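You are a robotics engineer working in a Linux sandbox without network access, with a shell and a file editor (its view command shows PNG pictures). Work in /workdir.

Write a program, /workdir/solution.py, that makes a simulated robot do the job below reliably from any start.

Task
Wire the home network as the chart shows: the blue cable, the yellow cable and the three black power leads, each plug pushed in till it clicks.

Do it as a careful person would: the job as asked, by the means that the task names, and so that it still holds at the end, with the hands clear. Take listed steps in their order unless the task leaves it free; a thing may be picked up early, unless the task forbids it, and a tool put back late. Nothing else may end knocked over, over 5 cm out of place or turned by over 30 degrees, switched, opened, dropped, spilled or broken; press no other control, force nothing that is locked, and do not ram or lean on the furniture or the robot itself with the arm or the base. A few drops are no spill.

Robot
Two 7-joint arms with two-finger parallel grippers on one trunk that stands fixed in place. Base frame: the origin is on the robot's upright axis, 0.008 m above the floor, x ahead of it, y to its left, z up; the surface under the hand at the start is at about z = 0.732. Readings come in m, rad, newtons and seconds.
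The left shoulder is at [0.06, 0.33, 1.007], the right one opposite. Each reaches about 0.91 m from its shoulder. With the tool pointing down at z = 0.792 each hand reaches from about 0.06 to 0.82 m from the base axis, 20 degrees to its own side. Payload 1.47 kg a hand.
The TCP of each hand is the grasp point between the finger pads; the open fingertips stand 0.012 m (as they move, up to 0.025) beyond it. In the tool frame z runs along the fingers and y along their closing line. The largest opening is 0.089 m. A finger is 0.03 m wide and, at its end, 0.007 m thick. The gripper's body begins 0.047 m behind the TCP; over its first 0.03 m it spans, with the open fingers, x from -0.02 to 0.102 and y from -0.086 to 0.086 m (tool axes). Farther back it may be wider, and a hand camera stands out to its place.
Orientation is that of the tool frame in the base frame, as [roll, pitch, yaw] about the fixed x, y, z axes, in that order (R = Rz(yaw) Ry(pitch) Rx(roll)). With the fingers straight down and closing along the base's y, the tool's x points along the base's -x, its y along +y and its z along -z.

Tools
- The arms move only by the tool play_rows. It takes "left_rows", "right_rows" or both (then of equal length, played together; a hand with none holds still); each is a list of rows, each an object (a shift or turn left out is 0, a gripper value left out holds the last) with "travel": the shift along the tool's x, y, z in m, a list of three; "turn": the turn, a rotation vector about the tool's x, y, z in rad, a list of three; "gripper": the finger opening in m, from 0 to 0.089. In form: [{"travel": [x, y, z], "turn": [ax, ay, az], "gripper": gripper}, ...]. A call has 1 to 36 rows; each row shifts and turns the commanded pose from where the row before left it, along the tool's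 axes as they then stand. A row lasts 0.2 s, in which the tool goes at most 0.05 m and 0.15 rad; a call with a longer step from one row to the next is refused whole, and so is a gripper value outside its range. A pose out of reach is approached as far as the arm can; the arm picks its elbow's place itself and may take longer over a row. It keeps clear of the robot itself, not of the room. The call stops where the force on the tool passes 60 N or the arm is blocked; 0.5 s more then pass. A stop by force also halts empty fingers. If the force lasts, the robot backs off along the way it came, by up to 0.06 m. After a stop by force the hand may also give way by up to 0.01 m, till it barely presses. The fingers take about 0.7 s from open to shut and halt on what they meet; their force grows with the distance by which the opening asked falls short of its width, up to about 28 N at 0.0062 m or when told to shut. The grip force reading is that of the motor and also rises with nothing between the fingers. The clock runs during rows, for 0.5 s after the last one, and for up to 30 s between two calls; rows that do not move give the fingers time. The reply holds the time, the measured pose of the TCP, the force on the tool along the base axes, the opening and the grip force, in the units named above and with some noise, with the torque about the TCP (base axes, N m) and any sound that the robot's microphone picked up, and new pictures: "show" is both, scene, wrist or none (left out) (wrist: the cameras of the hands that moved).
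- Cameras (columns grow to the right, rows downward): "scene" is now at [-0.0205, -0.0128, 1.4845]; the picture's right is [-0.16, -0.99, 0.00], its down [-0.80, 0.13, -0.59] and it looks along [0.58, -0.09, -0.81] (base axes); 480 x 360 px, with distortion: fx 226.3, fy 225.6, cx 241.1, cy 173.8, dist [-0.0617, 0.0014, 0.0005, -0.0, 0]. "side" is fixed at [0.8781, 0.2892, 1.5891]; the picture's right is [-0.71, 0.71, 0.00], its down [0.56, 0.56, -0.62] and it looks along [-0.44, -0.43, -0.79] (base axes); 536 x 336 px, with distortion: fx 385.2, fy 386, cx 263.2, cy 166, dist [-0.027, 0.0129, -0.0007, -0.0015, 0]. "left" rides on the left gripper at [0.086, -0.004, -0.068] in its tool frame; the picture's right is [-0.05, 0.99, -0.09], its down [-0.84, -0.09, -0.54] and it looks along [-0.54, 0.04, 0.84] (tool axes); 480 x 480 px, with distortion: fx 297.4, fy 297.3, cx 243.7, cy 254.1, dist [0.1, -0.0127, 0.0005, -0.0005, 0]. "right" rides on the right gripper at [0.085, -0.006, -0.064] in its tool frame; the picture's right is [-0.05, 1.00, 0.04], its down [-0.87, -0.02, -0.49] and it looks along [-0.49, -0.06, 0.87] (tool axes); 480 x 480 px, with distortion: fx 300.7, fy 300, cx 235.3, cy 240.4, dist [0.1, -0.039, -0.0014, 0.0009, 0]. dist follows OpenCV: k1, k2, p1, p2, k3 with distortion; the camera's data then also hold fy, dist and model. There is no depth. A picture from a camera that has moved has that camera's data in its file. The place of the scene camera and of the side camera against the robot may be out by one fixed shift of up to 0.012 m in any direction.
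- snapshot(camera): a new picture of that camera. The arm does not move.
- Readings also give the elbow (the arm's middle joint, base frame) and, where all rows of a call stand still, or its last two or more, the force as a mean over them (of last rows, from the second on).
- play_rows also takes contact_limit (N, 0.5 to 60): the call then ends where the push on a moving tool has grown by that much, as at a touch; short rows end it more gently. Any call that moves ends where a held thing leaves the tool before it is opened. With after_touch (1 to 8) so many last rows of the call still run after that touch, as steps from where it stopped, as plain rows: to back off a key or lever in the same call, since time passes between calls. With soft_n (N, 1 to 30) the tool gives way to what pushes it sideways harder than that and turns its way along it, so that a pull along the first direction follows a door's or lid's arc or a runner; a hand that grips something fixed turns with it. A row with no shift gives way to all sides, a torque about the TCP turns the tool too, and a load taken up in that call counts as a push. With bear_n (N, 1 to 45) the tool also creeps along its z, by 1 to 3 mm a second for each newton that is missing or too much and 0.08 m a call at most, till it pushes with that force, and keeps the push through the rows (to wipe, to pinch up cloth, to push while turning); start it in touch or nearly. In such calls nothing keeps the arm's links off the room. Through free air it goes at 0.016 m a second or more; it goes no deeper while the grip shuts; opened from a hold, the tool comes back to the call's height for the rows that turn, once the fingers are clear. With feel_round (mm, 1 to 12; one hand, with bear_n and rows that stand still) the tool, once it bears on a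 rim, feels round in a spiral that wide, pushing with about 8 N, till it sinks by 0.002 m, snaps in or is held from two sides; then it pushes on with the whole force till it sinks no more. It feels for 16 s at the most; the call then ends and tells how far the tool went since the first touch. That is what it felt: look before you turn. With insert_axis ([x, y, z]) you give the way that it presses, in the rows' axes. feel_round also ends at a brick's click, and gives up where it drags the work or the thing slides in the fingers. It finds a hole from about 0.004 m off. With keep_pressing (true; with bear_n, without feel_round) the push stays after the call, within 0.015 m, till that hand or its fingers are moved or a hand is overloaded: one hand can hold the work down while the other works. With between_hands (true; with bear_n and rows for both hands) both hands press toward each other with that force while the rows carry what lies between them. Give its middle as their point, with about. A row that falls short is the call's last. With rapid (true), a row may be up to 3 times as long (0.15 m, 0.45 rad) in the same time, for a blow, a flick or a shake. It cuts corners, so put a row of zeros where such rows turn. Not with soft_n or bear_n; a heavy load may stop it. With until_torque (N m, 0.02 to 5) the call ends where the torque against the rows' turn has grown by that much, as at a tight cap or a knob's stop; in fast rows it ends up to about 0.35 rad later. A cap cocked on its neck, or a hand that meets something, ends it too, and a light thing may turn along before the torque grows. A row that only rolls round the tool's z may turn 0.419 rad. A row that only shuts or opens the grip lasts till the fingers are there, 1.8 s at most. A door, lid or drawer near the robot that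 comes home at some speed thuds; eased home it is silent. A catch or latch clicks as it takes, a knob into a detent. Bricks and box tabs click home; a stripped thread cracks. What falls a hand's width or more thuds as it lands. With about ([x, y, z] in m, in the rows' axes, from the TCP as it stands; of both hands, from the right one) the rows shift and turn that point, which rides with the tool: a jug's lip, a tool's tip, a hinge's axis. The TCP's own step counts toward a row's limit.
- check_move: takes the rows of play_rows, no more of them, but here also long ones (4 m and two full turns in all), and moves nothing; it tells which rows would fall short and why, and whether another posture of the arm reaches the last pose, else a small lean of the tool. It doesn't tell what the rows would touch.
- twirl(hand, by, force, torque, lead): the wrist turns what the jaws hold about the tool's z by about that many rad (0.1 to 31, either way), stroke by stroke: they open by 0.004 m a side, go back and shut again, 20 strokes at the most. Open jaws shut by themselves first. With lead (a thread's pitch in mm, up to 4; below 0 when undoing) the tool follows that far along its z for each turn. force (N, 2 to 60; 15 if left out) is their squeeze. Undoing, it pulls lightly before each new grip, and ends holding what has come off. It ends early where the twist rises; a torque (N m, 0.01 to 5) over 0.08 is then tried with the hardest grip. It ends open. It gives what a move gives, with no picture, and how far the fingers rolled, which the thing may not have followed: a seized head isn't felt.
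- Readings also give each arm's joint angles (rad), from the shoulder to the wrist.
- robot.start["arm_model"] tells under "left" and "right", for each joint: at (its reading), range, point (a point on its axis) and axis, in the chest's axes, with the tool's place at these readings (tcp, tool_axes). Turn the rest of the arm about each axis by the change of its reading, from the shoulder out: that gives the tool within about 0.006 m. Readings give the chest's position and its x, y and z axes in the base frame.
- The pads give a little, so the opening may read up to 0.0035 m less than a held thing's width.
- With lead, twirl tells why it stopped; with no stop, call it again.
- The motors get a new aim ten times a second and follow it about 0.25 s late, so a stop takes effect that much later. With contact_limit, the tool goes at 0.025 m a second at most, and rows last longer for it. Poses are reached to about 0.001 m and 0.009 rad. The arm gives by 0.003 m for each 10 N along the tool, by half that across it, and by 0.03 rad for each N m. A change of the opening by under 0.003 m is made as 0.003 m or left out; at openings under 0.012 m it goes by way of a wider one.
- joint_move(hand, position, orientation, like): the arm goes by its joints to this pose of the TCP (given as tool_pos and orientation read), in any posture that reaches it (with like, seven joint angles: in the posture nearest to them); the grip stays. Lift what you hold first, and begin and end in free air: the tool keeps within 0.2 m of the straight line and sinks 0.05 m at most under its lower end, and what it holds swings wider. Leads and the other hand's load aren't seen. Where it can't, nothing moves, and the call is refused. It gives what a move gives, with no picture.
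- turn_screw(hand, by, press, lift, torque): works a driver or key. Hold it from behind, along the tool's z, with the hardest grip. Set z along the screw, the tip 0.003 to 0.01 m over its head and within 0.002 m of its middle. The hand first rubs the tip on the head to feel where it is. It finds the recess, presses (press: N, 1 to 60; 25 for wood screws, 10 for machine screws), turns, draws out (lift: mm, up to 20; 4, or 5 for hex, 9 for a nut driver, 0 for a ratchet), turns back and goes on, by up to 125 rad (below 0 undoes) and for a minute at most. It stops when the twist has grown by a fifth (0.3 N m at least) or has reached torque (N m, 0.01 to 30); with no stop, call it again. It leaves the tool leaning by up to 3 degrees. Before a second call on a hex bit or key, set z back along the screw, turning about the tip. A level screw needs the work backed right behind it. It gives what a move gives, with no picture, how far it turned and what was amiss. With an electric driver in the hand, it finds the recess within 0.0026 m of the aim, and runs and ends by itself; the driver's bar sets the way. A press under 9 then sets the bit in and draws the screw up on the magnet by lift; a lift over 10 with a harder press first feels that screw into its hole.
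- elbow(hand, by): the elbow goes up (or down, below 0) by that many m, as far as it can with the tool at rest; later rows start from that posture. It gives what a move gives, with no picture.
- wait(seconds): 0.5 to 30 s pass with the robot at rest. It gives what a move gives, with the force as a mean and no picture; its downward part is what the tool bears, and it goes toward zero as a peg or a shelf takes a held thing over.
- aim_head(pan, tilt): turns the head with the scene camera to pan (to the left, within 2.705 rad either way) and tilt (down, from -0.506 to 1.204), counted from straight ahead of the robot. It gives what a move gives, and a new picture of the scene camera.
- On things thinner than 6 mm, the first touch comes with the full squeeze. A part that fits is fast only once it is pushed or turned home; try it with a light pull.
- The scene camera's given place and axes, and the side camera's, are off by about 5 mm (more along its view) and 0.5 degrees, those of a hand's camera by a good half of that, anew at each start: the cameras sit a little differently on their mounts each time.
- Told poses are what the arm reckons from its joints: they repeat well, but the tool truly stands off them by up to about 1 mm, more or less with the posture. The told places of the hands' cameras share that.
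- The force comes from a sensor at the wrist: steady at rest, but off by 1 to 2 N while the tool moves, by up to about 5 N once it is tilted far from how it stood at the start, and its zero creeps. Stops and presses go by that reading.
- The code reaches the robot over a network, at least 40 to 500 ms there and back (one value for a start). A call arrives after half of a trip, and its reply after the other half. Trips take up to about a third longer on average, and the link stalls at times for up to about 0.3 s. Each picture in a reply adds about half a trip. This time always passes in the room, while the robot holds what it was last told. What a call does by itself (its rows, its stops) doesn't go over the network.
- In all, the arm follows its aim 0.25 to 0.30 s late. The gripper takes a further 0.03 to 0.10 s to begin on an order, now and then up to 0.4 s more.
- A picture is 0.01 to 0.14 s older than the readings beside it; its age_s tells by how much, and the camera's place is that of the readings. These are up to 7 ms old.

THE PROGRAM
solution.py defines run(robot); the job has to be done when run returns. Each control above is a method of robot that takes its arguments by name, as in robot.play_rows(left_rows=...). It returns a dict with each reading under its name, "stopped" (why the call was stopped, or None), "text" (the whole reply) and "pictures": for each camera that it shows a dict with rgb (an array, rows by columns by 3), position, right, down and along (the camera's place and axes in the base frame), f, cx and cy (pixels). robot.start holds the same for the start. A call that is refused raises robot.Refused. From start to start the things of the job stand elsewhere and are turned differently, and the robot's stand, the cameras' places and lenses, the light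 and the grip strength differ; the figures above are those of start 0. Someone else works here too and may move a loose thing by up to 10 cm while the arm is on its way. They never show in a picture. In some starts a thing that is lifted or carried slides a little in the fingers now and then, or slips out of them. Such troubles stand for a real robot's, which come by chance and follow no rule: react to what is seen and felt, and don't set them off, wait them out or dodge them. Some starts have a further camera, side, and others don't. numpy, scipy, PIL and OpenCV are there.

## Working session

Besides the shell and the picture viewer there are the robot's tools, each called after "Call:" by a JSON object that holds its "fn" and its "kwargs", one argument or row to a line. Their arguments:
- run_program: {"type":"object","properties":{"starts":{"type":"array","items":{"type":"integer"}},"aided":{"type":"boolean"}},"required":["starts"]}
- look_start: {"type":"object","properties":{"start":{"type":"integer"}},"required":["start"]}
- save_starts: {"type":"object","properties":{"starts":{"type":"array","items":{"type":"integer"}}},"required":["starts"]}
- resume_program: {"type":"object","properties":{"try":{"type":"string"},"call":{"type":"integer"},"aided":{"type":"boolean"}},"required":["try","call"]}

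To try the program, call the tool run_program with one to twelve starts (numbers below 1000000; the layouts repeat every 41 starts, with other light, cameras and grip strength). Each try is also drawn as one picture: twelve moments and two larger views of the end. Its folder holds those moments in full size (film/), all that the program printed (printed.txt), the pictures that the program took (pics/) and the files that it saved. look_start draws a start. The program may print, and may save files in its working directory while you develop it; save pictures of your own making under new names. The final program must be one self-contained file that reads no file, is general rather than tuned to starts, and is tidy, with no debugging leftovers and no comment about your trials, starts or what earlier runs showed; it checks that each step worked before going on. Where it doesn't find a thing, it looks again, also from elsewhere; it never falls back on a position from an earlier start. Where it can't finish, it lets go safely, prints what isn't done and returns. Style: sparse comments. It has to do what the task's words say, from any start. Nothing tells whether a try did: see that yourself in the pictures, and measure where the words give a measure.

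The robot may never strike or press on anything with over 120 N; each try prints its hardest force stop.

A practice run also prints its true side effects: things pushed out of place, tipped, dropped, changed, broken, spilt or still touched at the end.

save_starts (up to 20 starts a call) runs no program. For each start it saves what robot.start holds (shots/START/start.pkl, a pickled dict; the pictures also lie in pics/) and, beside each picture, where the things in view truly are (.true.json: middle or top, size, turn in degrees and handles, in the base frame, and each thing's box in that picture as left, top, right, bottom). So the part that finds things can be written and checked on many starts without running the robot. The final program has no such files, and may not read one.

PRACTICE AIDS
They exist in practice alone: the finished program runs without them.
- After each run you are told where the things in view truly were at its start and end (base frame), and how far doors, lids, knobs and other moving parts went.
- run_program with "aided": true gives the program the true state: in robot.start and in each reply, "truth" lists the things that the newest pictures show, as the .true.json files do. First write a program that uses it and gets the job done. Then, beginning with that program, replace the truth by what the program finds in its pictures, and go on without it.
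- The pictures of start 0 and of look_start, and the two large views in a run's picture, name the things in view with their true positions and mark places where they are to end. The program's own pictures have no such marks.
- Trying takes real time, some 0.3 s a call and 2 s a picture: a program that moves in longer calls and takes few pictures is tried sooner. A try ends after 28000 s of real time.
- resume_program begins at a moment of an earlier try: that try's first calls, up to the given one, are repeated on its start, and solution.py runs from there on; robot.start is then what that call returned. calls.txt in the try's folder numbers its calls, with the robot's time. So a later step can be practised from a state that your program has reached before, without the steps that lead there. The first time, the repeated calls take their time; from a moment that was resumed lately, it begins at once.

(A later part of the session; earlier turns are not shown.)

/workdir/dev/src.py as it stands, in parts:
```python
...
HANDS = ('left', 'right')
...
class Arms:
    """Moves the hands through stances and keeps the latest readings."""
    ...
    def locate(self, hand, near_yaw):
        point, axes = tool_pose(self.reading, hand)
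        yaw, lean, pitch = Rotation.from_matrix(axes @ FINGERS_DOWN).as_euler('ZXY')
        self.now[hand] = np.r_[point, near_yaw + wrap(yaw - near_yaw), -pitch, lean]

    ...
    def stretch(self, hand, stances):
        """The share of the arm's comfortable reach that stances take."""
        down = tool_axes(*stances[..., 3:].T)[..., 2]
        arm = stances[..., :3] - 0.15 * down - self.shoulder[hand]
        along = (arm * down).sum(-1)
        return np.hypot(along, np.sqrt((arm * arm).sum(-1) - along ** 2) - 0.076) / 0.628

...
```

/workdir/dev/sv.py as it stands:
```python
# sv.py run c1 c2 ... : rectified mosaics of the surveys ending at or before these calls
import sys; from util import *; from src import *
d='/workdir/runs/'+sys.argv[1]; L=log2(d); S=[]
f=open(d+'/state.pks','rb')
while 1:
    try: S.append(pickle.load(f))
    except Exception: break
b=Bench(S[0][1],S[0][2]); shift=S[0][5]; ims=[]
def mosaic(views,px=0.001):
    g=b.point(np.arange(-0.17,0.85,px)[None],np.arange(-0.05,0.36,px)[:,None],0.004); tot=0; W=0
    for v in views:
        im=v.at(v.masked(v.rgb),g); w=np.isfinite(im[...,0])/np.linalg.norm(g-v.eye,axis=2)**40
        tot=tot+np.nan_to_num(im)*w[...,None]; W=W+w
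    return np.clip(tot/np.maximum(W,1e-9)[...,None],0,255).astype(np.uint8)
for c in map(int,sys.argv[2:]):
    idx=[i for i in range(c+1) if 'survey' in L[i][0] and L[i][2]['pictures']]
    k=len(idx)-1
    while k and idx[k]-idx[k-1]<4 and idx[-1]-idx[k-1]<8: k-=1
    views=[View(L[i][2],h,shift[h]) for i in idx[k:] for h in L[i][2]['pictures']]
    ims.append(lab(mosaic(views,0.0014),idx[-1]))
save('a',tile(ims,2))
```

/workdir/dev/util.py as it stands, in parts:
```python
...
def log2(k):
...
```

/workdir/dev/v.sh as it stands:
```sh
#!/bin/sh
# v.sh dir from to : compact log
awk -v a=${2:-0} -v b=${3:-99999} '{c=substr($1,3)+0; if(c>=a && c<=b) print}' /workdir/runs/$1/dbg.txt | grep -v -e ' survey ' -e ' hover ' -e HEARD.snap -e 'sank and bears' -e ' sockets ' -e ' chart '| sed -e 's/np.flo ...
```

Call:
{"fn": "run_program", "kwargs": {
  "starts": [0,1,2,3,9,13,14,19,25,26,32,40],
  "aided": true
}}

```text
start 0: the program ran to its end; ended at 711 s after 238 calls; force stops 0; side effects: none; picture: runs/014_start0/film.png
truly, at the start (base frame, m): blue network cable middle [0.397, -0.168, 0.735]; blue network plug middle [0.347, 0.12, 0.739], turned 26.0 degrees; blue network plug middle [0.325, -0.452, 0.739], turned 153.0 degrees; yellow network cable middle [0.449, -0.022, 0.735]; yellow network plug middle [0.408, 0.192, 0.739], turned 33.0 degrees; yellow network plug middle [0.443, -0.245, 0.739], turned 175.0 degrees; black power lead middle [0.468, -0.226, 0.735]; black power plug middle [0.508, 0.051, 0.738], turned -13.0 degrees; black power plug middle [0.45, -0.506, 0.738], turned 164.0 degrees; black power lead middle [0.477, -0.003, 0.734]; black power plug middle [0.443, 0.272, 0.738], turned 5.0 degrees; black power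 plug middle [0.487, -0.284, 0.738], turned -178.0 degrees; black power lead middle [0.51, -0.091, 0.734]; black power plug middle [0.562, 0.158, 0.738], turned -40.0 degrees; black power plug middle [0.503, -0.363, 0.738], turned 173.0 degrees
truly, at the end (base frame, m): blue network cable middle [0.462, -0.208, 0.752]; blue network plug middle [0.607, -0.033, 0.776], turned -96.0 degrees; blue network plug middle [0.568, -0.408, 0.776], turned -96.0 degrees; yellow network cable middle [0.505, 0.111, 0.755]; yellow network plug middle [0.625, 0.145, 0.776], turned -96.0 degrees; yellow network plug middle [0.616, 0.055, 0.776], turned -96.0 degrees; black power lead middle [0.454, -0.29, 0.75]; black power plug middle [0.581, -0.268, 0.776], turned -96.0 degrees; black power plug middle [0.571, -0.362, 0.776], turned -96.0 degrees; black power lead middle [0.5, 0.02, 0.75]; black power plug middle [0.629, 0.205, 0.776], turned -96.0 degrees; black power plug middle [0.591, -0.172, 0.776], turned -96.0 degrees; black power lead middle [0.493, -0.083, 0.75]; black power plug middle [0.6, -0.078, 0.776], turned -96.0 degrees; black power plug middle [0.586, -0.22, 0.776], turned -96.0 degrees
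real time 970

start 1: the program ran to its end; ended at 1134 s after 458 calls; force stops 0; side effects: none; picture: runs/014_start1/film.png
truly, at the start (base frame, m): blue network cable middle [0.418, -0.126, 0.758]; blue network plug middle [0.536, 0.142, 0.811], turned -27.0 degrees; blue network plug middle [0.293, -0.398, 0.74], turned 149.0 degrees; yellow network cable middle [0.262, 0.008, 0.737]; yellow network plug middle [0.288, 0.225, 0.74], turned -26.0 degrees; yellow network plug middle [0.298, -0.21, 0.74], turned -162.0 degrees; black power lead middle [0.384, -0.196, 0.736]; black power plug middle [0.454, 0.075, 0.739], turned -5.0 degrees; black power plug middle [0.314, -0.465, 0.739], turned 178.0 degrees; black power lead middle [0.341, -0.021, 0.736]; black power plug middle [0.372, 0.239, 0.739], turned -5.0 degrees; black power plug middle [0.329, -0.259, 0.739], turned 118.0 degrees; black power lead middle [0.474, -0.086, 0.736]; black power plug middle [0.431, 0.18, 0.739], turned 46.0 degrees; black power plug middle [0.46, -0.355, 0.739], turned 145.0 degrees; wiring chart middle [0.741, -0.115, 0.859], turned -92.0 degrees
truly, at the end (base frame, m): blue network cable middle [0.374, -0.206, 0.748]; blue network plug middle [0.49, -0.01, 0.778], turned -89.0 degrees; blue network plug middle [0.496, -0.386, 0.777], turned -89.0 degrees; yellow network cable middle [0.41, 0.062, 0.76]; yellow network plug middle [0.487, 0.169, 0.777], turned -89.0 degrees; yellow network plug middle [0.488, 0.078, 0.777], turned -88.0 degrees; black power lead middle [0.392, -0.237, 0.756]; black power plug middle [0.492, -0.245, 0.777], turned -90.0 degrees; black power plug middle [0.494, -0.341, 0.778], turned -89.0 degrees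; black power lead middle [0.38, 0.028, 0.749]; black power plug middle [0.484, 0.229, 0.777], turned -89.0 degrees; black power plug middle [0.491, -0.15, 0.777], turned -89.0 degrees; black power lead middle [0.419, -0.132, 0.752]; black power plug middle [0.489, -0.056, 0.777], turned -89.0 degrees; black power plug middle [0.492, -0.198, 0.778], turned -89.0 degrees
real time 1594

start 2: the program ran to its end; ended at 1027 s after 463 calls; force stops 0; side effects: net lead blue a on the floor; net lead blue b on the floor; net lead yellow a on the floor; net lead yellow b on the floor; net lead blue b was dropped, not set down; picture: runs/014_start2/film.png
truly, at the start (base frame, m): blue network cable middle [0.347, -0.026, 0.751]; blue network plug middle [0.338, 0.274, 0.754], turned -3.0 degrees; blue network plug middle [0.434, -0.312, 0.754], turned -154.0 degrees; yellow network cable middle [0.33, 0.06, 0.753]; yellow network plug middle [0.3, 0.278, 0.754], turned 0.0 degrees; yellow network plug middle [0.42, -0.139, 0.754], turned -146.0 degrees; black power lead middle [0.488, -0.138, 0.751]; black power plug middle [0.468, 0.137, 0.754], turned -5.0 degrees; black power plug middle [0.553, -0.41, 0.754], turned -174.0 degrees; black power lead middle [0.447, 0.065, 0.751]; black power plug middle [0.403, 0.343, 0.754], turned 10.0 degrees; black power plug middle [0.463, -0.214, 0.754], turned 179.0 degrees; black power lead middle [0.495, 0.008, 0.751]; black power plug middle [0.467, 0.258, 0.754], turned -23.0 degrees; black power plug middle [0.544, -0.246, 0.754], turned 174.0 degrees
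truly, at the end (base frame, m): blue network cable middle [0.294, 0.173, 0.011]; blue network plug middle [0.465, -0.017, 0.014], turned -108.0 degrees; blue network plug middle [0.31, 0.443, 0.014], turned -13.0 degrees; yellow network cable middle [0.188, 0.044, 0.05]; yellow network plug middle [0.223, -0.169, 0.021], turned 12.0 degrees; yellow network plug middle [0.177, 0.26, 0.018], turned 177.0 degrees; black power lead middle [0.481, -0.165, 0.76]; black power plug middle [0.6, -0.163, 0.792], turned -87.0 degrees; black power plug middle [0.605, -0.258, 0.791], turned -87.0 degrees; black power lead middle [0.502, 0.086, 0.762]; black power plug middle [0.572, 0.31, 0.792], turned -85.0 degrees; black power plug middle [0.594, -0.069, 0.792], turned -83.0 degrees; black power lead middle [0.481, -0.058, 0.767]; black power plug middle [0.589, 0.026, 0.791], turned -87.0 degrees; black power plug middle [0.598, -0.115, 0.792], turned -87.0 degrees
Not done: a yellow plug is not plugged in
Not done: a yellow plug is not plugged in
Not done: a blue plug is not plugged in
Not done: a blue plug is not plugged in
real time 2129

start 3: the program ran to its end; ended at 1238 s after 497 calls; force stops 1, the hardest at 60 N; side effects: none; picture: runs/014_start3/film.png
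truly, at the start (base frame, m): blue network cable middle [0.311, -0.012, 0.754]; blue network plug middle [0.317, 0.288, 0.756], turned 4.0 degrees; blue network plug middle [0.264, -0.308, 0.756], turned 166.0 degrees; yellow network cable middle [0.299, -0.103, 0.754]; yellow network plug middle [0.255, 0.113, 0.756], turned 17.0 degrees; yellow network plug middle [0.328, -0.322, 0.756], turned -171.0 degrees; black power lead middle [0.388, -0.227, 0.752]; black power plug middle [0.373, 0.043, 0.755], turned 5.0 degrees; black power plug middle [0.429, -0.466, 0.755], turned -120.0 degrees; black power lead middle [0.463, -0.217, 0.752]; black power plug middle [0.406, 0.053, 0.755], turned 28.0 degrees; black power plug middle [0.494, -0.492, 0.755], turned -151.0 degrees; black power lead middle [0.491, -0.042, 0.752]; black power plug middle [0.519, 0.232, 0.755], turned 4.0 degrees; black power plug middle [0.524, -0.316, 0.755], turned -175.0 degrees; wiring chart middle [0.768, -0.001, 0.874], turned -89.0 degrees
truly, at the end (base frame, m): blue network cable middle [0.403, -0.204, 0.767]; blue network plug middle [0.527, -0.01, 0.793], turned -89.0 degrees; blue network plug middle [0.529, -0.387, 0.793], turned -90.0 degrees; yellow network cable middle [0.411, 0.114, 0.772]; yellow network plug middle [0.526, 0.169, 0.793], turned -90.0 degrees; yellow network plug middle [0.526, 0.078, 0.793], turned -90.0 degrees; black power lead middle [0.421, -0.19, 0.766]; black power plug middle [0.525, -0.056, 0.793], turned -90.0 degrees; black power plug middle [0.526, -0.198, 0.793], turned -90.0 degrees; black power lead middle [0.43, -0.215, 0.772]; black power plug middle [0.527, -0.246, 0.793], turned -90.0 degrees; black power plug middle [0.527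, -0.341, 0.793], turned -90.0 degrees; black power lead middle [0.418, 0.04, 0.765]; black power plug middle [0.524, 0.229, 0.793], turned -90.0 degrees; black power plug middle [0.526, -0.15, 0.793], turned -90.0 degrees
real time 1730

start 9: the program ran to its end; ended at 1022 s after 410 calls; force stops 1, the hardest at 62 N; side effects: none; picture: runs/014_start9/film.png
truly, at the start (base frame, m): blue network cable middle [0.372, 0.093, 0.752]; blue network plug middle [0.385, 0.395, 0.754], turned -1.0 degrees; blue network plug middle [0.345, -0.207, 0.754], turned 175.0 degrees; yellow network cable middle [0.386, 0.056, 0.754]; yellow network plug middle [0.354, 0.277, 0.755], turned 10.0 degrees; yellow network plug middle [0.414, -0.165, 0.754], turned -172.0 degrees; black power lead middle [0.499, 0.021, 0.752]; black power plug middle [0.412, 0.245, 0.754], turned -15.0 degrees; black power plug middle [0.546, -0.214, 0.754], turned 161.0 degrees; black power lead middle [0.507, 0.208, 0.752]; black power plug middle [0.525, 0.473, 0.754], turned 1.0 degrees; black power plug middle [0.532, -0.061, 0.754], turned 177.0 degrees; black power lead middle [0.538, 0.091, 0.75]; black power plug middle [0.473, 0.357, 0.754], turned 43.0 degrees; black power plug middle [0.593, -0.183, 0.754], turned -173.0 degrees
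truly, at the end (base frame, m): blue network cable middle [0.447, -0.015, 0.766]; blue network plug middle [0.559, 0.181, 0.792], turned -86.0 degrees; blue network plug middle [0.586, -0.194, 0.792], turned -86.0 degrees; yellow network cable middle [0.434, 0.296, 0.771]; yellow network plug middle [0.546, 0.36, 0.792], turned -86.0 degrees; yellow network plug middle [0.552, 0.269, 0.792], turned -86.0 degrees; black power lead middle [0.497, -0.026, 0.772]; black power plug middle [0.574, -0.054, 0.792], turned 79.0 degrees; black power plug middle [0.581, -0.149, 0.792], turned 21.0 degrees; black power lead middle [0.453, 0.207, 0.762]; black power plug middle [0.539, 0.42, 0.792], turned -86.0 degrees; black power plug middle [0.567, 0.042, 0.792], turned -85.0 degrees; black power lead middle [0.479, 0.08, 0.767]; black power plug middle [0.56, 0.136, 0.792], turned -86.0 degrees; black power plug middle [0.571, -0.006, 0.791], turned -7.0 degrees
real time 1610

start 13: the program ran to its end; ended at 781 s after 301 calls; force stops 0; side effects: none; picture: runs/014_start13/film.png
truly, at the start (base frame, m): blue network cable middle [0.309, -0.018, 0.743]; blue network plug middle [0.356, 0.28, 0.747], turned -8.0 degrees; blue network plug middle [0.253, -0.314, 0.747], turned 160.0 degrees; yellow network cable middle [0.332, -0.122, 0.744]; yellow network plug middle [0.34, 0.1, 0.747], turned -4.0 degrees; yellow network plug middle [0.345, -0.344, 0.747], turned -167.0 degrees; black power lead middle [0.363, -0.203, 0.743]; black power plug middle [0.369, 0.06, 0.746], turned 0.0 degrees; black power plug middle [0.347, -0.468, 0.746], turned -170.0 degrees; black power lead middle [0.456, -0.045, 0.744]; black power plug middle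 [0.559, 0.199, 0.746], turned -23.0 degrees; black power plug middle [0.496, -0.3, 0.746], turned -144.0 degrees; black power lead middle [0.449, -0.093, 0.743]; black power plug middle [0.445, 0.169, 0.746], turned -28.0 degrees; black power plug middle [0.426, -0.348, 0.746], turned -149.0 degrees
truly, at the end (base frame, m): blue network cable middle [0.393, -0.198, 0.759]; blue network plug middle [0.536, -0.027, 0.784], turned -96.0 degrees; blue network plug middle [0.498, -0.402, 0.784], turned -96.0 degrees; yellow network cable middle [0.433, 0.113, 0.763]; yellow network plug middle [0.554, 0.152, 0.784], turned -96.0 degrees; yellow network plug middle [0.545, 0.061, 0.784], turned -96.0 degrees; black power lead middle [0.427, -0.235, 0.778]; black power plug middle [0.51, -0.262, 0.784], turned -95.0 degrees; black power plug middle [0.501, -0.356, 0.784], turned -96.0 degrees; black power lead middle [0.449, 0.007, 0.756]; black power plug middle [0.559, 0.211, 0.784], turned -96.0 degrees; black power plug middle [0.52, -0.166, 0.784], turned -95.0 degrees; black power lead middle [0.484, -0.103, 0.755]; black power plug middle [0.53, -0.072, 0.784], turned -96.0 degrees; black power plug middle [0.515, -0.214, 0.784], turned -59.0 degrees
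real time 1116

start 14: the program ran to its end; ended at 992 s after 373 calls; force stops 0; side effects: none; picture: runs/014_start14/film.png
truly, at the start (base frame, m): blue network cable middle [0.343, -0.059, 0.74]; blue network plug middle [0.372, 0.243, 0.743], turned -7.0 degrees; blue network plug middle [0.338, -0.361, 0.743], turned 172.0 degrees; yellow network cable middle [0.448, 0.06, 0.741]; yellow network plug middle [0.518, 0.27, 0.743], turned -13.0 degrees; yellow network plug middle [0.35, -0.14, 0.744], turned 151.0 degrees; black power lead middle [0.412, -0.004, 0.739]; black power plug middle [0.399, 0.268, 0.743], turned 19.0 degrees; black power plug middle [0.404, -0.278, 0.743], turned 156.0 degrees; black power lead middle [0.524, -0.074, 0.739]; black power plug middle [0.572, 0.193, 0.743], turned -24.0 degrees; black power plug middle [0.552, -0.345, 0.743], turned 179.0 degrees; black power lead middle [0.477, -0.138, 0.74]; black power plug middle [0.573, 0.121, 0.743], turned -13.0 degrees; black power plug middle [0.436, -0.412, 0.743], turned 163.0 degrees
truly, at the end (base frame, m): blue network cable middle [0.434, -0.173, 0.756]; blue network plug middle [0.574, 0.012, 0.781], turned -94.0 degrees; blue network plug middle [0.545, -0.364, 0.781], turned -95.0 degrees; yellow network cable middle [0.469, 0.148, 0.759]; yellow network plug middle [0.588, 0.19, 0.781], turned -95.0 degrees; yellow network plug middle [0.581, 0.1, 0.781], turned -93.0 degrees; black power lead middle [0.473, 0.048, 0.761]; black power plug middle [0.591, 0.25, 0.781], turned -94.0 degrees; black power plug middle [0.562, -0.127, 0.781], turned -94.0 degrees; black power lead middle [0.431, -0.063, 0.752]; black power plug middle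 [0.569, -0.034, 0.781], turned -95.0 degrees; black power plug middle [0.558, -0.175, 0.781], turned -94.0 degrees; black power lead middle [0.453, -0.212, 0.758]; black power plug middle [0.553, -0.224, 0.781], turned -93.0 degrees; black power plug middle [0.547, -0.318, 0.781], turned -94.0 degrees
real time 1546

start 19: the program ran to its end; ended at 988 s after 407 calls; force stops 0; side effects: none; picture: runs/014_start19/film.png
truly, at the start (base frame, m): blue network cable middle [0.232, -0.201, 0.735]; blue network plug middle [0.262, 0.101, 0.739], turned -1.0 degrees; blue network plug middle [0.229, -0.499, 0.739], turned -162.0 degrees; yellow network cable middle [0.385, 0.05, 0.736]; yellow network plug middle [0.372, 0.268, 0.739], turned -8.0 degrees; yellow network plug middle [0.357, -0.169, 0.739], turned 162.0 degrees; black power lead middle [0.406, -0.2, 0.736]; black power plug middle [0.475, 0.052, 0.738], turned -28.0 degrees; black power plug middle [0.367, -0.462, 0.738], turned -171.0 degrees; black power lead middle [0.452, 0.003, 0.734]; black power plug middle [0.432, 0.284, 0.738], turned 4.0 degrees; black power plug middle [0.47, -0.278, 0.738], turned -176.0 degrees; black power lead middle [0.379, -0.135, 0.735]; black power plug middle [0.313, 0.124, 0.738], turned 40.0 degrees; black power plug middle [0.44, -0.389, 0.738], turned -136.0 degrees; wiring chart middle [0.763, -0.127, 0.857], turned -87.0 degrees
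truly, at the end (base frame, m): blue network cable middle [0.309, -0.189, 0.744]; blue network plug middle [0.512, -0.009, 0.776], turned -91.0 degrees; blue network plug middle [0.219, -0.466, 0.739], turned -177.0 degrees; yellow network cable middle [0.417, 0.094, 0.752]; yellow network plug middle [0.514, 0.171, 0.776], turned -91.0 degrees; yellow network plug middle [0.513, 0.08, 0.777], turned -91.0 degrees; black power lead middle [0.381, -0.243, 0.75]; black power plug middle [0.507, -0.244, 0.776], turned -92.0 degrees; black power plug middle [0.506, -0.34, 0.776], turned -117.0 degrees; black power lead middle [0.4, 0.043, 0.749]; black power plug middle [0.514, 0.23, 0.776], turned -90.0 degrees; black power plug middle [0.508, -0.148, 0.776], turned -91.0 degrees; black power lead middle [0.414, -0.07, 0.753]; black power plug middle [0.51, -0.054, 0.776], turned -91.0 degrees; black power plug middle [0.508, -0.197, 0.777], turned -91.0 degrees
Not done: a blue plug is not plugged in
real time 1259

start 25: the program ran to its end; ended at 960 s after 371 calls; force stops 0; side effects: none; picture: runs/014_start25/film.png
truly, at the start (base frame, m): blue network cable middle [0.412, 0.01, 0.738]; blue network plug middle [0.378, 0.248, 0.739], turned -50.0 degrees; blue network plug middle [0.364, -0.245, 0.738], turned 139.0 degrees; yellow network cable middle [0.334, 0.049, 0.735]; yellow network plug middle [0.292, 0.252, 0.738], turned 34.0 degrees; yellow network plug middle [0.29, -0.162, 0.738], turned 177.0 degrees; black power lead middle [0.467, 0.038, 0.734]; black power plug middle [0.42, 0.282, 0.738], turned 64.0 degrees; black power plug middle [0.48, -0.209, 0.738], turned 179.0 degrees; black power lead middle [0.441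, -0.093, 0.735]; black power plug middle [0.42, 0.146, 0.738], turned 57.0 degrees; black power plug middle [0.418, -0.34, 0.738], turned 131.0 degrees; black power lead middle [0.497, -0.041, 0.734]; black power plug middle [0.513, 0.235, 0.738], turned -17.0 degrees; black power plug middle [0.56, -0.309, 0.738], turned -167.0 degrees
truly, at the end (base frame, m): blue network cable middle [0.432, -0.158, 0.759]; blue network plug middle [0.547, 0.047, 0.776], turned -88.0 degrees; blue network plug middle [0.56, -0.329, 0.775], turned -88.0 degrees; yellow network cable middle [0.426, 0.161, 0.755]; yellow network plug middle [0.541, 0.225, 0.776], turned -86.0 degrees; yellow network plug middle [0.544, 0.134, 0.775], turned -86.0 degrees; black power lead middle [0.466, 0.068, 0.745]; black power plug middle [0.537, 0.286, 0.776], turned -88.0 degrees; black power plug middle [0.55, -0.093, 0.776], turned -88.0 degrees; black power lead middle [0.445, -0.191, 0.746]; black power plug middle [0.554, -0.189, 0.776], turned -88.0 degrees; black power plug middle [0.557, -0.284, 0.775], turned 180.0 degrees; black power lead middle [0.488, -0.082, 0.752]; black power plug middle [0.547, 0.001, 0.776], turned -88.0 degrees; black power plug middle [0.552, -0.141, 0.775], turned -88.0 degrees
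real time 1467

start 26: the program ran to its end; ended at 1099 s after 461 calls; force stops 4, the hardest at 84 N; side effects: none; picture: runs/014_start26/film.png
truly, at the start (base frame, m): blue network cable middle [0.431, -0.127, 0.734]; blue network plug middle [0.38, 0.168, 0.737], turned 8.0 degrees; blue network plug middle [0.48, -0.418, 0.737], turned -154.0 degrees; yellow network cable middle [0.43, 0.074, 0.733]; yellow network plug middle [0.454, 0.295, 0.737], turned -19.0 degrees; yellow network plug middle [0.41, -0.149, 0.737], turned 173.0 degrees; black power lead middle [0.474, 0.065, 0.735]; black power plug middle [0.498, 0.33, 0.736], turned 21.0 degrees; black power plug middle [0.485, -0.173, 0.737], turned 153.0 degrees; black power lead middle [0.541, -0.035, 0.733]; black power plug middle [0.562, 0.231, 0.736], turned -38.0 degrees; black power plug middle [0.463, -0.293, 0.736], turned 152.0 degrees; black power lead middle [0.642, -0.14, 0.733]; black power plug middle [0.677, 0.139, 0.736], turned -5.0 degrees; black power plug middle [0.63, -0.421, 0.736], turned 175.0 degrees
truly, at the end (base frame, m): blue network cable middle [0.529, -0.12, 0.748]; blue network plug middle [0.667, 0.054, 0.774], turned -94.0 degrees; blue network plug middle [0.639, -0.321, 0.774], turned -95.0 degrees; yellow network cable middle [0.563, 0.173, 0.776]; yellow network plug middle [0.68, 0.233, 0.774], turned -95.0 degrees; yellow network plug middle [0.674, 0.141, 0.774], turned -93.0 degrees; black power lead middle [0.427, -0.095, 0.702]; black power plug middle [0.326, -0.105, 0.511], turned -13.0 degrees; black power plug middle [0.655, -0.085, 0.774], turned -41.0 degrees; black power lead middle [0.555, -0.114, 0.749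]; black power plug middle [0.662, 0.008, 0.774], turned -94.0 degrees; black power plug middle [0.651, -0.134, 0.774], turned -93.0 degrees; black power lead middle [0.541, -0.155, 0.751]; black power plug middle [0.647, -0.181, 0.774], turned -94.0 degrees; black power plug middle [0.641, -0.276, 0.774], turned -94.0 degrees
real time 1671

start 32: the program ran to its end; ended at 1152 s after 456 calls; force stops 1, the hardest at 64 N; side effects: none; picture: runs/014_start32/film.png
truly, at the start (base frame, m): blue network cable middle [0.314, -0.007, 0.74]; blue network plug middle [0.407, 0.269, 0.744], turned -36.0 degrees; blue network plug middle [0.288, -0.306, 0.744], turned 178.0 degrees; yellow network cable middle [0.397, 0.06, 0.74]; yellow network plug middle [0.497, 0.259, 0.744], turned -30.0 degrees; yellow network plug middle [0.328, -0.15, 0.744], turned 166.0 degrees; black power lead middle [0.443, -0.154, 0.739]; black power plug middle [0.495, 0.117, 0.743], turned -13.0 degrees; black power plug middle [0.419, -0.432, 0.743], turned 166.0 degrees; black power lead middle [0.422, -0.084, 0.742]; black power plug middle [0.393, 0.181, 0.743], turned 0.0 degrees; black power plug middle [0.402, -0.343, 0.743], turned -135.0 degrees; black power lead middle [0.522, -0.11, 0.739]; black power plug middle [0.562, 0.165, 0.743], turned 5.0 degrees; black power plug middle [0.521, -0.387, 0.743], turned 179.0 degrees
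truly, at the end (base frame, m): blue network cable middle [0.41, -0.203, 0.757]; blue network plug middle [0.552, -0.029, 0.781], turned -95.0 degrees; blue network plug middle [0.52, -0.405, 0.781], turned -95.0 degrees; yellow network cable middle [0.447, 0.11, 0.76]; yellow network plug middle [0.567, 0.15, 0.781], turned -96.0 degrees; yellow network plug middle [0.559, 0.059, 0.781], turned -95.0 degrees; black power lead middle [0.468, -0.22, 0.758]; black power plug middle [0.53, -0.264, 0.781], turned -95.0 degrees; black power lead middle [0.451, 0.014, 0.756]; black power plug middle [0.57, 0.209, 0.781], turned -95.0 degrees; black power plug middle [0.538, -0.168, 0.781], turned -95.0 degrees; black power lead middle [0.414, -0.188, 0.755]; black power plug middle [0.546, -0.075, 0.781], turned -95.0 degrees
real time 1703

start 40: the program ran to its end; ended at 903 s after 352 calls; force stops 0; side effects: none; picture: runs/014_start40/film.png
truly, at the start (base frame, m): blue network cable middle [0.33, -0.111, 0.753]; blue network plug middle [0.274, 0.185, 0.755], turned 17.0 degrees; blue network plug middle [0.322, -0.409, 0.755], turned 166.0 degrees; yellow network cable middle [0.303, 0.094, 0.755]; yellow network plug middle [0.304, 0.279, 0.76], turned 41.0 degrees; yellow network plug middle [0.257, -0.12, 0.755], turned 171.0 degrees; black power lead middle [0.333, 0.017, 0.752]; black power plug middle [0.402, 0.289, 0.754], turned -12.0 degrees; black power plug middle [0.258, -0.251, 0.754], turned 152.0 degrees; black power lead middle [0.352, 0.096, 0.751]; black power plug middle [0.376, 0.373, 0.754], turned 1.0 degrees; black power plug middle [0.402, -0.172, 0.754], turned -157.0 degrees; black power lead middle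 [0.48, -0.028, 0.751]; black power plug middle [0.52, 0.241, 0.754], turned -13.0 degrees; black power plug middle [0.49, -0.269, 0.754], turned -132.0 degrees
truly, at the end (base frame, m): blue network cable middle [0.3, 0.003, 0.715]; blue network plug middle [0.546, 0.045, 0.792], turned -95.0 degrees; blue network plug middle [0.183, -0.019, 0.495], turned 40.0 degrees; yellow network cable middle [0.453, 0.193, 0.772]; yellow network plug middle [0.562, 0.223, 0.792], turned -95.0 degrees; yellow network plug middle [0.554, 0.133, 0.792], turned -95.0 degrees; black power lead middle [0.404, -0.182, 0.767]; black power plug middle [0.523, -0.19, 0.792], turned -95.0 degrees; black power plug middle [0.514, -0.285, 0.792], turned -95.0 degrees; black power lead middle [0.442, 0.103, 0.764]; black power plug middle [0.566, 0.283, 0.792], turned -95.0 degrees; black power plug middle [0.531, -0.094, 0.792], turned -96.0 degrees; black power lead middle [0.419, -0.069, 0.764]; black power plug middle [0.54, -0.001, 0.792], turned -96.0 degrees; black power plug middle [0.527, -0.142, 0.792], turned -95.0 degrees
Not done: a blue plug is not plugged in
real time 1299
```

```bash
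cd /workdir/dev && for n in 26 32 2; do echo "== $n"; ./w.sh 014_start$n | cut -c1-200; done; for n in 19 40; do echo "== $n"; ./w.sh 014_start$n | grep -n "u9\|haul" | cut -c1-200; done; grep -h "STOP" ../runs/014_*/dbg.txt | grep -v "sank\|snap" | cut -c1-150
```

```text
== 26
 JOINT_MOVE JOINT_MOVE MIX MIX MIX MIX MIX MIX
c26 S l a4(155,8,5,90)->8 shove
c38 S l a4(209,16,7,41)->8 SHORT SHORT shove
c52 S l a4(246,20,7,23)->8 SHORT SHORT g0/.000 lay(225,80,18 c0.00)
c71 S r a5(718,13,7,-89)->9 shove
c83 S r a5(656,11,7,-104)->9 shove
c95 S r a5(580,15,7,-119)->9 shove
c107 S r a5(512,17,7,-108)->9 shove
c119 S r a5(462,11,7,-108)->9 shove
c131 S l u8(151,306,7,105)->4 g0/.000 lay(105,220,98 c0.01) SHORT SHORT SHORT SHORT JOINT_MOVE
c157 F r a1(482,177,7,-100)->6 g1/.000 p14:7.9 OK
c175 F r a4(222,81,7,19)->8 SHORT SHORT g1/.000 p14:9.9 OK
c197 F l a2(68,130,7,64)->5 g1/.000 p14:8.7 OK
c214 F l a0(18,201,7,90)->0 g1/.000 p14:7.5 OK
c233 F l l6(21,242,7,75)->1 g1/.000 p14:10.6 OK
c251 F l l7(389,252,7,-104)->2 g1/.001 p14:12.6 OK
c269 F r a3(601,188,7,-123)->7 g1/.005 p14:8.0 OK
c288 F r a5(424,7,7,109)!->9 tow0.0898/0.0898 pinch0.0032 STOP:n row 3 (right hand): the force on the to <pop> STOP:n row 5 (right hand): the force on the to STOP:n row 3 (right hand): the force on th
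c325 F r a1(379,15,43,0)!->6 NONE MIX
c333 F r a1(525,241,7,150)!->6 ERR 0.1 -0.7 -1.0 89 t82 g1/.000 SHORT PAIRS1 p14:7.1 OK
c354 F r a5(469,21,7,4)->9 g0/.000 short0.0422 spare-1.0000
c366 F r a5(469,21,7,4)->9 g1/.000 tow0.0471/0.0471 pinch0.0035
c386 F r a5(475,28,7,19)->9 g1/.000 tow0.0469/0.0469 pinch0.0029
c406 F r a5(563,62,7,23)->9 g1/.000 p14:8.5 OK
c424 F r u9(703,187,7,-81)->10 g1/.000 p14:9.9 OK
c442 F l u8(115,216,7,83)->4 g1/.000 p14:11.6 OK
== 32
 JOINT_MOVE JOINT_MOVE MIX MIX MIX MIX MIX MIX
c26 S l a0(44,17,5,98)->5 shove
c38 S l a0(88,13,7,83)->5 shove
c50 S l a0(117,10,7,68)->5 shove
c62 S l a0(174,22,7,1)->5 g0/.012 lay(225,80,-5 c0.00)
c79 S r a1(623,15,7,-51)->7 shove
c91 S r a1(585,15,7,-51)->7 shove
c103 S r a1(526,23,7,-17)->7 g1/.000 lay(705,80,-21 c0.00)
c120 F r a3(580,137,7,-51)->6 g1/.000 p14:5.0 p28:12.8 OK
c139 F r a4(103,86,7,79)->8 g1/.000 p14:8.5 OK JOINT_MOVE
c158 F l a0(206,93,7,64)->5 g1/.000 p14:4.9 p28:13.0 OK
c177 S l u8(-44,182,7,61)->4 g0/.000 lay(-30,240,53 c0.00)
c194 F l l6(-41,93,7,64)->1 g1/.000 p14:5.2 p28:15.4 p46:18.7 lay(60,80,-5 c0.00) JOINT_MOVE
c219 F l l6(8,98,7,46)->1 g1/.000 p14:7.5 p28:16.3 OK
c238 F l a2(0,205,7,57)->0 g1/.000 p14:8.2 p28:10.8 OK
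c257 F r l7(391,238,7,-88)->2 g1/.167 tow0.079/0.079 pinch0.0043 JOINT_MOVE JOINT_MOVE
c279 F r l7(396,169,7,-85)->2 g1/.097 p14:-0.8 F:5.1 p28:14.1 p46:22.2 lay(150,80,-4 c0.00)
c306 F r l7(236,138,7,-36)->2 g1/.009 p14:-2.8 F:10.5 OK
c327 F r a1(707,82,7,-40)->7 g1/.003 p14:4.0 p28:12.6 p46:15.1 lay(480,100,-4 c0.00)
c351 F r a1(482,107,7,34)->7 g1/.000 p14:7.5 p28:10.5 OK
c370 F r a5(585,177,7,-171)!->9 ERR -0.4 0.5 0.3 -178 t90 g1/.000 p14:8.0 OK JOINT_MOVE
c389 F r u9(544,251,7,-85)->10 g1/.004 p14:0.6 F:12.5 OK
c410 F l u8(126,259,7,94)->4 g1/.001 p14:7.8 p28:14.8 STOP:n row 19 (left hand): the force on the to p46:18.5 lay(225,80,-4 c0.00)
c434 F l u8(203,98,7,34)->4 g1/.000 p14:-0.1 F:12.1 OK
== 2
 JOINT_MOVE JOINT_MOVE MIX MIX MIX MIX MIX MIX
c26 F r u9(610,189,6,-67)->10 g1/.000 lay(630,240,3 c0.00) ROLLED <thud, thud, > haul
c44 F r u9(630,240,24,0)!->10 NONE haul
c53 F r u9(630,240,24,0)!->10 NONE haul
c62 F l l6(18,286,6,86)!->1 NONE haul
c70 F l l6(18,286,6,86)!->1 NONE haul
c78 F r l7(437,194,6,-59)!->2 NONE haul
c87 F r l7(437,194,6,-59)!->2 NONE haul
c96 F l u8(25,249,6,82)!->4 NONE haul
c104 F l u8(25,249,6,82)!->4 NONE
c112 F r a1(516,154,7,-93)->6 g1/.000 p14:7.8 OK
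c131 F l a4(38,127,7,64)->5 g1/.000 p14:9.0 OK
c149 F r a2(165,129,7,79)->8 SHORT SHORT g1/.000 p14:-0.2 F:8.6 OK JOINT_MOVE
c174 F l a0(-60,177,7,82)->0 g1/.000 p14:9.2 OK
c193 F r a5(759,52,7,-63)->9 g1/.000 p14:8.7 OK
c212 F r a3(566,71,7,-112)->7 g0/.000 short0.0093 spare-1.0000
c226 F r a3(566,66,7,-112)->7 g0/.009 short0.0093 spare-1.0000
c240 F r a3(565,64,7,-108)->7 g0/.001 tow0.1561/0.2774 pinch0.0031
c261 F r a3(367,31,7,-29)->7 ERR 0.6 0.5 -3.1 -1 t84 g0/.009 lay(465,90,-30 c0.00) SNAG SNAG
c280 F r a3(363,34,7,-37)->7 g0/.009 lay(465,90,-32 c0.00) SNAG SNAG haul
c299 F r u9(630,240,24,0)!->10 NONE haul
c308 F r u9(630,240,24,0)!->10 NONE haul
c317 F l l6(18,286,6,86)!->1 NONE haul
c325 F l l6(18,286,6,86)!->1 NONE haul
c333 F r l7(437,194,6,-59)!->2 NONE haul
c342 F r l7(437,194,6,-59)!->2 NONE haul
c351 F l u8(25,249,6,82)!->4 NONE haul
c359 F l u8(25,249,6,82)!->4 NONE
c367 F r a3(361,34,7,-37)->7 g0/.000 tow0.047/0.047 pinch0.0025
c388 S r a3(365,20,7,-33)->7 tow0.063/0.0882 pinch0.0025
c409 F l a3(254,50,7,-22)->7 g1/.000 p14:9.4 OK haul
c427 F r u9(630,240,24,0)!->10 NONE JOINT_MOVE haul
c437 F l l6(18,286,6,86)!->1 NONE haul
c445 F r l7(437,194,6,-59)!->2 NONE haul
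c454 F l u8(25,249,6,82)!->4 NONE
== 19
11:c206 F r u9(731,288,7,-70)->10 g1/.022 SHORT
12:c216 F r u9(730,287,7,-70)->10 g1/.019 SHORT
13:c226 F r u9(730,287,7,-70)->10 g1/.018 tow0.0476/1.0476 SHORT
14:c236 F r u9(730,287,7,-70)->10 g1/.014 SHORT
15:c246 F r u9(730,287,7,-70)->10 g1/.002 SHORT
17:c275 F r u9(698,297,7,-85)->10 SHORT g1/.000 SHORT
18:c287 F r u9(698,298,7,-85)->10 g1/.000 SHORT
19:c297 F r u9(698,297,7,-85)->10 SHORT g1/.000 tow0.127/0.127 SHORT SHORT SHORT
20:c314 F r u9(698,298,7,-85)->10 SHORT SHORT g1/.005 SHORT
21:c326 F r u9(698,297,7,-85)->10 SHORT SHORT g1/.000 SHORT
22:c338 F r u9(698,298,7,-85)->10 SHORT SHORT g1/.000 tow0.127/0.127 SHORT SHORT SHORT
23:c355 F r u9(698,297,7,-85)->10 SHORT SHORT g1/.000 SHORT
24:c367 F r u9(698,297,7,-85)->10 SHORT SHORT g1/.000 SHORT
25:c379 F r u9(698,298,7,-85)->10 g1/.003 tow0.1269/0.1269 SHORT SHORT SHORT
26:c394 F r u9(698,297,7,-85)->10 SHORT SHORT g1/.000 SHORT
== 40
10:c178 F r u9(698,185,7,-84)!->10 ERR -2.6 0.2 -0.7 69 t90 g1/.000 short0.0005 spare-0.0022 lay(690,240,-5 c0.00) SHORT SNAG SHORT SNAG SHORT
12:c215 F r u9(786,289,7,-81)->10 SHORT g1/.000 SHORT
13:c227 F r u9(786,290,7,-77)->10 SHORT g1/.000 SHORT
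14:c239 F r u9(786,289,7,-77)->10 SHORT g1/.000 tow0.0476/1.0476 SHORT
15:c251 F r u9(786,290,7,-81)->10 SHORT g1/.000 SHORT
16:c263 F l u8(214,208,7,65)->4 g1/.000 p14:11.5 OK haul pinch0.004 haul pinch0.004 haul pinch0.004 haul pinch0.004
[c290 t789 r1227] STOP stopped in row 1 (right hand): the held thing left the tool; the commanded pose is now the measured one
[c305 t756 r1082] STOP stopped in row 3 (right hand): the force on the tool passed its limit at 74 N (the readings are from after the stop); the comma
[c310 t766 r1112] STOP stopped in row 5 (right hand): the force on the tool passed its limit at 84 N (the readings are from after the stop); the comma
[c315 t773 r1137] STOP stopped in row 3 (right hand): the force on the tool passed its limit at 76 N (the readings are from after the stop); the comma
[c320 t778 r1155] STOP stopped in row 3 (right hand): the force on the tool passed its limit at 66 N (the readings are from after the stop); the comma
[c226 t556 r749] STOP stopped in row 8 (left hand): the force on the tool passed its limit at 60 N (the readings are from after the stop); the command
[c424 t1084 r1604] STOP stopped in row 19 (left hand): the force on the tool passed its limit at 64 N (the readings are from after the stop); the comm
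[c178 t460 r747] STOP stopped in row 19 (left hand): the force on the tool passed its limit at 62 N (the readings are from after the stop); the comman
```

```bash
cd /workdir/dev && cat > x14.py <<'E'
# SHORT moves: stretch where the arm ended
import sys,re; from util import *; from src import *
np.set_printoptions(precision=2,suppress=True,linewidth=200)
lo=[]
for r in sys.argv[1:]:
    L=log2('/workdir/runs/'+r); A=Arms.__new__(Arms); s=L[0][2]; A.shoulder={h:np.add(s['chest position'],s['arm_model'][h]['point'][0]) for h in HANDS}; A.now={}; last=None
    for i,e in enumerate(L[1:],1):
        A.reading=e[2]; t=[l for l in e[2]['text'].split('\n') if 'out of reach' in l]
        for h in HANDS:
            if h+'_rows' not in e[3]: continue
            A.locate(h,0); st=A.stretch(h,A.now[h])
            if not t: lo.append(round(float(st),2))
            if t and st<1.0 and (last is None or np.abs(last-A.now[h]).max()>.12):
                last=A.now[h]; print(r[4:],i,e[0][-16:],h[0],A.now[h],'st %.2f'%st,np.array(e[2][h+'_joint angles'])); T=t[0]
print(sorted(lo)[:30]); print(T); print(s['arm_model']['right']['range'])
E
python3 x14.py 014_start{19,40,0,1,3,9,13,14,25,26,32} 013_start{0,3,6,10,14,25}; grep -h SHORT ../runs/01[34]_*/dbg.txt | sed 's/.*out of reach//; s/[0-9.]\+//g' | sort | uniq -c | sort -rn | head
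```

```text
start19 211 _step/fetch/pick r [ 0.23 -0.49  0.82 -1.25  0.04  0.  ] st 0.24 [-2.63  2.02  1.87  2.93 -1.42  2.07 -1.62]
start19 278 ook_closely/look r [ 0.23 -0.41  0.85 -0.01 -0.05 -0.01] st 0.19 [-2.41  1.79  2.08  2.96 -1.08  1.92 -2.56]
start19 282 _step/fetch/pick r [ 0.23 -0.46  0.85 -1.36  0.01  0.  ] st 0.21 [-2.63  1.74  2.02  2.95 -1.18  1.82 -1.45]
start19 300 ook_closely/look r [ 0.23 -0.41  0.85 -0.01 -0.05 -0.  ] st 0.19 [-2.41  1.79  2.08  2.96 -1.08  1.93 -2.56]
start19 309 fetch/tow/drag r [ 0.23 -0.34  0.85 -1.73 -0.02  0.  ] st 0.16 [-2.96  1.17  2.77  3.16 -0.35  1.15 -1.24]
start19 317 ook_closely/look r [ 0.23 -0.42  0.85 -0.02 -0.05 -0.  ] st 0.19 [-2.56  1.61  2.1   2.96 -1.03  1.75 -2.69]
start19 321 _step/fetch/pick r [ 0.23 -0.46  0.85 -1.41  0.02 -0.  ] st 0.21 [-2.56  1.9   2.01  2.94 -1.22  1.99 -1.35]
start19 329 ook_closely/look r [ 0.23 -0.41  0.85 -0.01 -0.05 -0.  ] st 0.19 [-2.44  1.76  2.08  2.96 -1.08  1.9  -2.59]
start19 333 _step/fetch/pick r [ 0.23 -0.46  0.85 -1.42  0.02  0.01] st 0.21 [-2.54  1.97  2.    2.94 -1.24  2.04 -1.34]
start19 341 ook_closely/look r [ 0.23 -0.41  0.85 -0.01 -0.05 -0.  ] st 0.19 [-2.41  1.78  2.08  2.96 -1.07  1.91 -2.56]
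start19 350 fetch/tow/drag r [ 0.24 -0.34  0.85 -1.69 -0.02  0.  ] st 0.16 [-2.96  1.16  2.78  3.16 -0.35  1.13 -1.28]
start19 358 ook_closely/look r [ 0.23 -0.42  0.85 -0.01 -0.05 -0.  ] st 0.19 [-2.56  1.59  2.11  2.96 -1.02  1.73 -2.7 ]
start19 362 _step/fetch/pick r [ 0.23 -0.46  0.85 -1.4   0.02  0.  ] st 0.21 [-2.54  1.98  2.01  2.95 -1.25  2.06 -1.36]
start19 370 ook_closely/look r [ 0.23 -0.41  0.85 -0.01 -0.05 -0.  ] st 0.19 [-2.45  1.76  2.08  2.95 -1.08  1.89 -2.6 ]
start19 374 _step/fetch/pick r [ 0.23 -0.46  0.85 -1.41  0.02  0.  ] st 0.21 [-2.54  1.95  2.01  2.94 -1.24  2.04 -1.34]
start19 385 ook_closely/look r [ 0.23 -0.41  0.85 -0.01 -0.05 -0.01] st 0.19 [-2.37  1.82  2.05  2.95 -1.12  1.96 -2.53]
start19 389 fetch/tow/drag r [ 0.23 -0.34  0.85 -1.71 -0.01 -0.  ] st 0.16 [-2.95  1.17  2.78  3.16 -0.35  1.15 -1.24]
start19 397 ook_closely/look r [ 0.23 -0.42  0.86 -0.01 -0.05  0.  ] st 0.19 [-2.57  1.59  2.11  2.96 -1.02  1.74 -2.71]
start19 401 _step/fetch/pick r [ 0.22 -0.45  0.85 -1.46  0.03  0.  ] st 0.20 [-2.5   2.05  2.02  2.95 -1.26  2.13 -1.26]
start40 188 wn/carry/guarded r [ 0.27 -0.38  0.83 -0.08  0.04  0.  ] st 0.22 [-2.95  0.89  2.54  3.07 -0.59  0.91 -2.91]
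start40 222 _step/fetch/pick r [ 0.22 -0.47  0.86 -1.5   0.04  0.  ] st 0.21 [-2.94  1.36  2.21  2.98 -0.95  1.45 -1.56]
start40 230 ook_closely/look r [ 0.23 -0.46  0.88 -0.09 -0.05 -0.  ] st 0.23 [-2.59  1.59  2.17  2.84 -0.98  1.8  -2.75]
start40 234 _step/fetch/pick r [ 0.22 -0.47  0.86 -1.48  0.04  0.  ] st 0.21 [-2.92  1.38  2.2   2.98 -0.95  1.47 -1.58]
start40 242 ook_closely/look r [ 0.23 -0.46  0.88 -0.09 -0.05 -0.  ] st 0.24 [-2.56  1.62  2.16  2.83 -1.    1.84 -2.73]
start40 246 _step/fetch/pick r [ 0.22 -0.47  0.86 -1.49  0.04 -0.  ] st 0.21 [-2.92  1.37  2.21  2.98 -0.96  1.47 -1.55]
start40 254 ook_closely/look r [ 0.23 -0.46  0.88 -0.09 -0.05 -0.  ] st 0.23 [-2.57  1.63  2.15  2.84 -1.    1.83 -2.73]
start40 258 _step/fetch/pick r [ 0.22 -0.47  0.86 -1.5   0.04 -0.  ] st 0.21 [-2.92  1.36  2.2   2.98 -0.95  1.47 -1.55]
start1 343 _step/fetch/pick r [ 0.31 -0.48  0.85 -1.45  0.24  0.19] st 0.28 [-2.98  0.87  2.28  3.   -1.1   0.78 -1.43]
start13 23 touch_table r [ 0.27 -0.38  0.83 -0.1   0.   -0.  ] st 0.23 [-2.14  1.95  1.92  2.94 -1.31  2.01 -2.25]
start14 232 ert/push/guarded l [ 0.57  0.25  0.8  -0.07  0.05  0.02] st 0.70 [-2.87 -0.37  3.03  2.09  0.04  0.64 -3.07]
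start26 42 ook_closely/look l [ 0.68  0.06  0.85 -0.08 -0.16 -0.  ] st 1.00 [ 0.23  1.32  0.94  0.4  -0.83  1.72 -2.67]
start26 145 survey/look l [ 0.51  0.3   0.92  0.02 -0.14  0.01] st 0.64 [-2.97 -0.1   3.04  2.04  0.02  1.13 -3.06]
start26 145 survey/look r [ 0.45 -0.39  0.93 -0.08 -0.15  0.  ] st 0.56 [-1.71  0.65  1.77  2.18 -0.62  1.34 -2.69]
start26 146 vey/look/guarded l [ 0.51  0.3   0.92  0.02 -0.14  0.01] st 0.64 [-2.97 -0.1   3.03  2.05  0.02  1.13 -3.06]
start26 152 survey/look l [ 0.59  0.25  0.92 -0.07  0.06  0.01] st 0.72 [-2.9  -0.22  3.06  1.93  0.01  0.94 -3.06]
start26 152 survey/look r [ 0.53 -0.35  0.92 -0.07  0.05 -0.01] st 0.63 [-1.49  0.52  1.59  2.13 -0.62  1.06 -2.65]
start26 153 vey/look/guarded l [ 0.59  0.25  0.92 -0.06  0.06  0.01] st 0.72 [-2.9  -0.21  3.05  1.94  0.    0.94 -3.06]
start26 179 ook_closely/look l [ 0.67  0.06  0.85 -0.08 -0.19 -0.  ] st 0.99 [ 0.22  1.34  1.07  0.39 -0.93  1.77 -2.65]
start26 344 etch/tug/guarded r [ 0.4  -0.18  0.79  1.3  -0.04  0.01] st 0.49 [-1.06  1.59  1.66  2.44 -1.51  1.69 -3.06]
start0 388 lay_down/guarded l [ 0.55  0.25  0.78 -0.09  0.04  0.02] st 0.67 [-2.87 -0.37  3.05  2.19  0.03  0.55 -3.07]
start6 469 survey/look l [ 0.38  0.47  0.96  0.04 -0.06  0.  ] st 0.48 [-2.18  0.95  2.08  2.35 -0.78  1.51 -2.82]
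start6 469 survey/look r [ 0.51 -0.28  0.88  0.04 -0.01 -0.01] st 0.61 [-2.9  -0.07  3.02  2.22  0.    0.86 -3.06]
start10 80 ook_closely/look l [ 0.68  0.05  0.85  0.   -0.15 -0.01] st 1.00 [ 0.26  1.32  0.87  0.36 -0.75  1.71 -2.6 ]
start10 476 ook_closely/look r [ 0.53  0.17  0.85  0.   -0.2   0.  ] st 1.00 [ 0.61  1.35  1.06  0.35 -0.85  1.73 -2.21]
[0.16, 0.16, 0.16, 0.18, 0.18, 0.18, 0.18, 0.19, 0.19, 0.2, 0.2, 0.2, 0.2, 0.2, 0.2, 0.21, 0.21, 0.21, 0.21, 0.21, 0.21, 0.21, 0.21, 0.22, 0.22, 0.22, 0.22, 0.22, 0.22, 0.22]
right hand out of reach, approached as far as the arm can: row 3 (row 3: the arm is stretched; short by 0.013 m and 0.017 rad)
[[-3.05433, 3.05433], [-2.02458, 2.05949], [-3.05433, 3.05433], [-0.05236, 3.15905], [-3.05433, 3.05433], [-1.65806, 3.10669], [-3.05433, 3.05433]]
     50 , approached as far as the arm can: row  (row : the arm would meet the robot's body; short by  m and  rad)
     30 , approached as far as the arm can: row  (row : the arm is stretched; short by  m and  rad)
     10 , approached as far as the arm can: row  (row : joint ,  at its end ( is at the shoulder); short by  m and  rad)
      1 , approached as far as the arm can: row , ,  (row : joint ,  at its end ( is at the shoulder); short by  m and  rad)
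      1 , approached as far as the arm can: row  (row : joint  at its end ( is at the shoulder); short by  m and  rad)
```

```bash
cd /workdir/dev && sh v.sh 014_start26 288 345 | grep -v "survey [yb][el][lu]" | cut -c1-260; python3 sv.py 014_start26 131 288 325 354
```

```text
[c288 t721] FETCH right a5(424,7,7,109 m0.36 ERR -6.5 -0.2 2.0 -171 t90) socket 9 tries 1 
[c292 t732] inspect a5(429,6,6,-78 m0.49 e -1.0 0.3 1.0 1 t90) raw 5.2 [-0. 0.19]
[c292 t732] tow cord 36 leash 0.0898 cost 0.0898 [0.365 0.069 0.002]
[c292 t732] tow to [0.464 0.089 0.003] 0.4989 0.1723 1.2 0.2077
[c295 t738] cord [0.364 0.069 0.002] 3.3358 0.842
[c300 t746] pinch 0.0032 0.0002 [-0.3, -0.9, 0.9]
[c305 t756] STOP stopped in row 3 (right hand): the force on the tool passed its limit at 74 N (the readings are from after the stop)
[c310 t766] HEARD pop
[c310 t766] STOP stopped in row 5 (right hand): the force on the tool passed its limit at 84 N (the readings are from after the stop)
[c315 t773] STOP stopped in row 3 (right hand): the force on the tool passed its limit at 76 N (the readings are from after the stop)
[c320 t778] HEARD pop, thud
[c320 t778] STOP stopped in row 3 (right hand): the force on the tool passed its limit at 66 N (the readings are from after the stop)
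[c324 t797] UNSEATED 6 {0: (0.48), 6: (0.16), 5: (0.9), 7: (0.83), 8: (0.82), 1: (0.7), 2: (0.72)}
[c324 t797] UNSEATED 0 {0: (0.48), 6: (0.16), 5: (0.9), 7: (0.83), 8: (0.82), 1: (0.7), 2: (0.72)}
[c325 t800] MIX ['a1(379,15,43,0 m0.00 ERR -0.3 48.2 -0.1 0 t89)', 'a5(429,6,6,-78 m0.00 ERR 8.4 -2.4 -38.0 -78 t89)']
[c325 t800] haul black [-0.092 0. 0.003] 0.0
[c325 t800] FETCH right a1(379,15,43,0 m0.00 ERR -0.3 48.2 -0.1 0 t89) socket 6 tries 4 unsure
[c329 t809] inspect: none
[c333 t818] MIX ['a1(525,241,7,150 m0.78 ERR 0.3 -2.3 0.0 91 t82)', 'a5(476,26,7,-6 m0.81 ERR -1.2 0.1 2.0 178 t90)']
[c333 t818] FETCH right a1(525,241,7,150 m0.78 ERR 0.3 -2.3 0.0 91 t82) socket 6 tries 5 unsure
[c337 t826] inspect a1(525,243,6,149 m0.90 ERR 0.1 -0.7 -1.0 89 t82) raw 5.7 [-0.12 0.06]
[c337 t826] grasp [-0.614 -0.04 -0. ] cov 0.56 ready 1 blocked 0.000 gap 0.105
[c341 t834] pick short 0.0007 spare 0.0002 [-0.3, -0.9, 0.9] 27.8
[c344 t843] SHORT right : row 16 (row 16: joint 7 at its end ; short by 0.003 m and 0.07 rad)
[c344 t843] tug False a1(496,262,34,-101 m0.90 ERR -0.7 -1.2 0.6 39 t90) [] 2
[c344 t843] PAIRS [('a0(0,15,44,0 m0.87 ERR -4.0 285.0 1.5 0 t90)', 'a1(496,262,34,-101 m0.90 ERR -0.7 -1.2 0.6 39 t90)'), ('a2(284,14,44,0 m0.86)', 'a3(427,15,43,0 m0.80
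```

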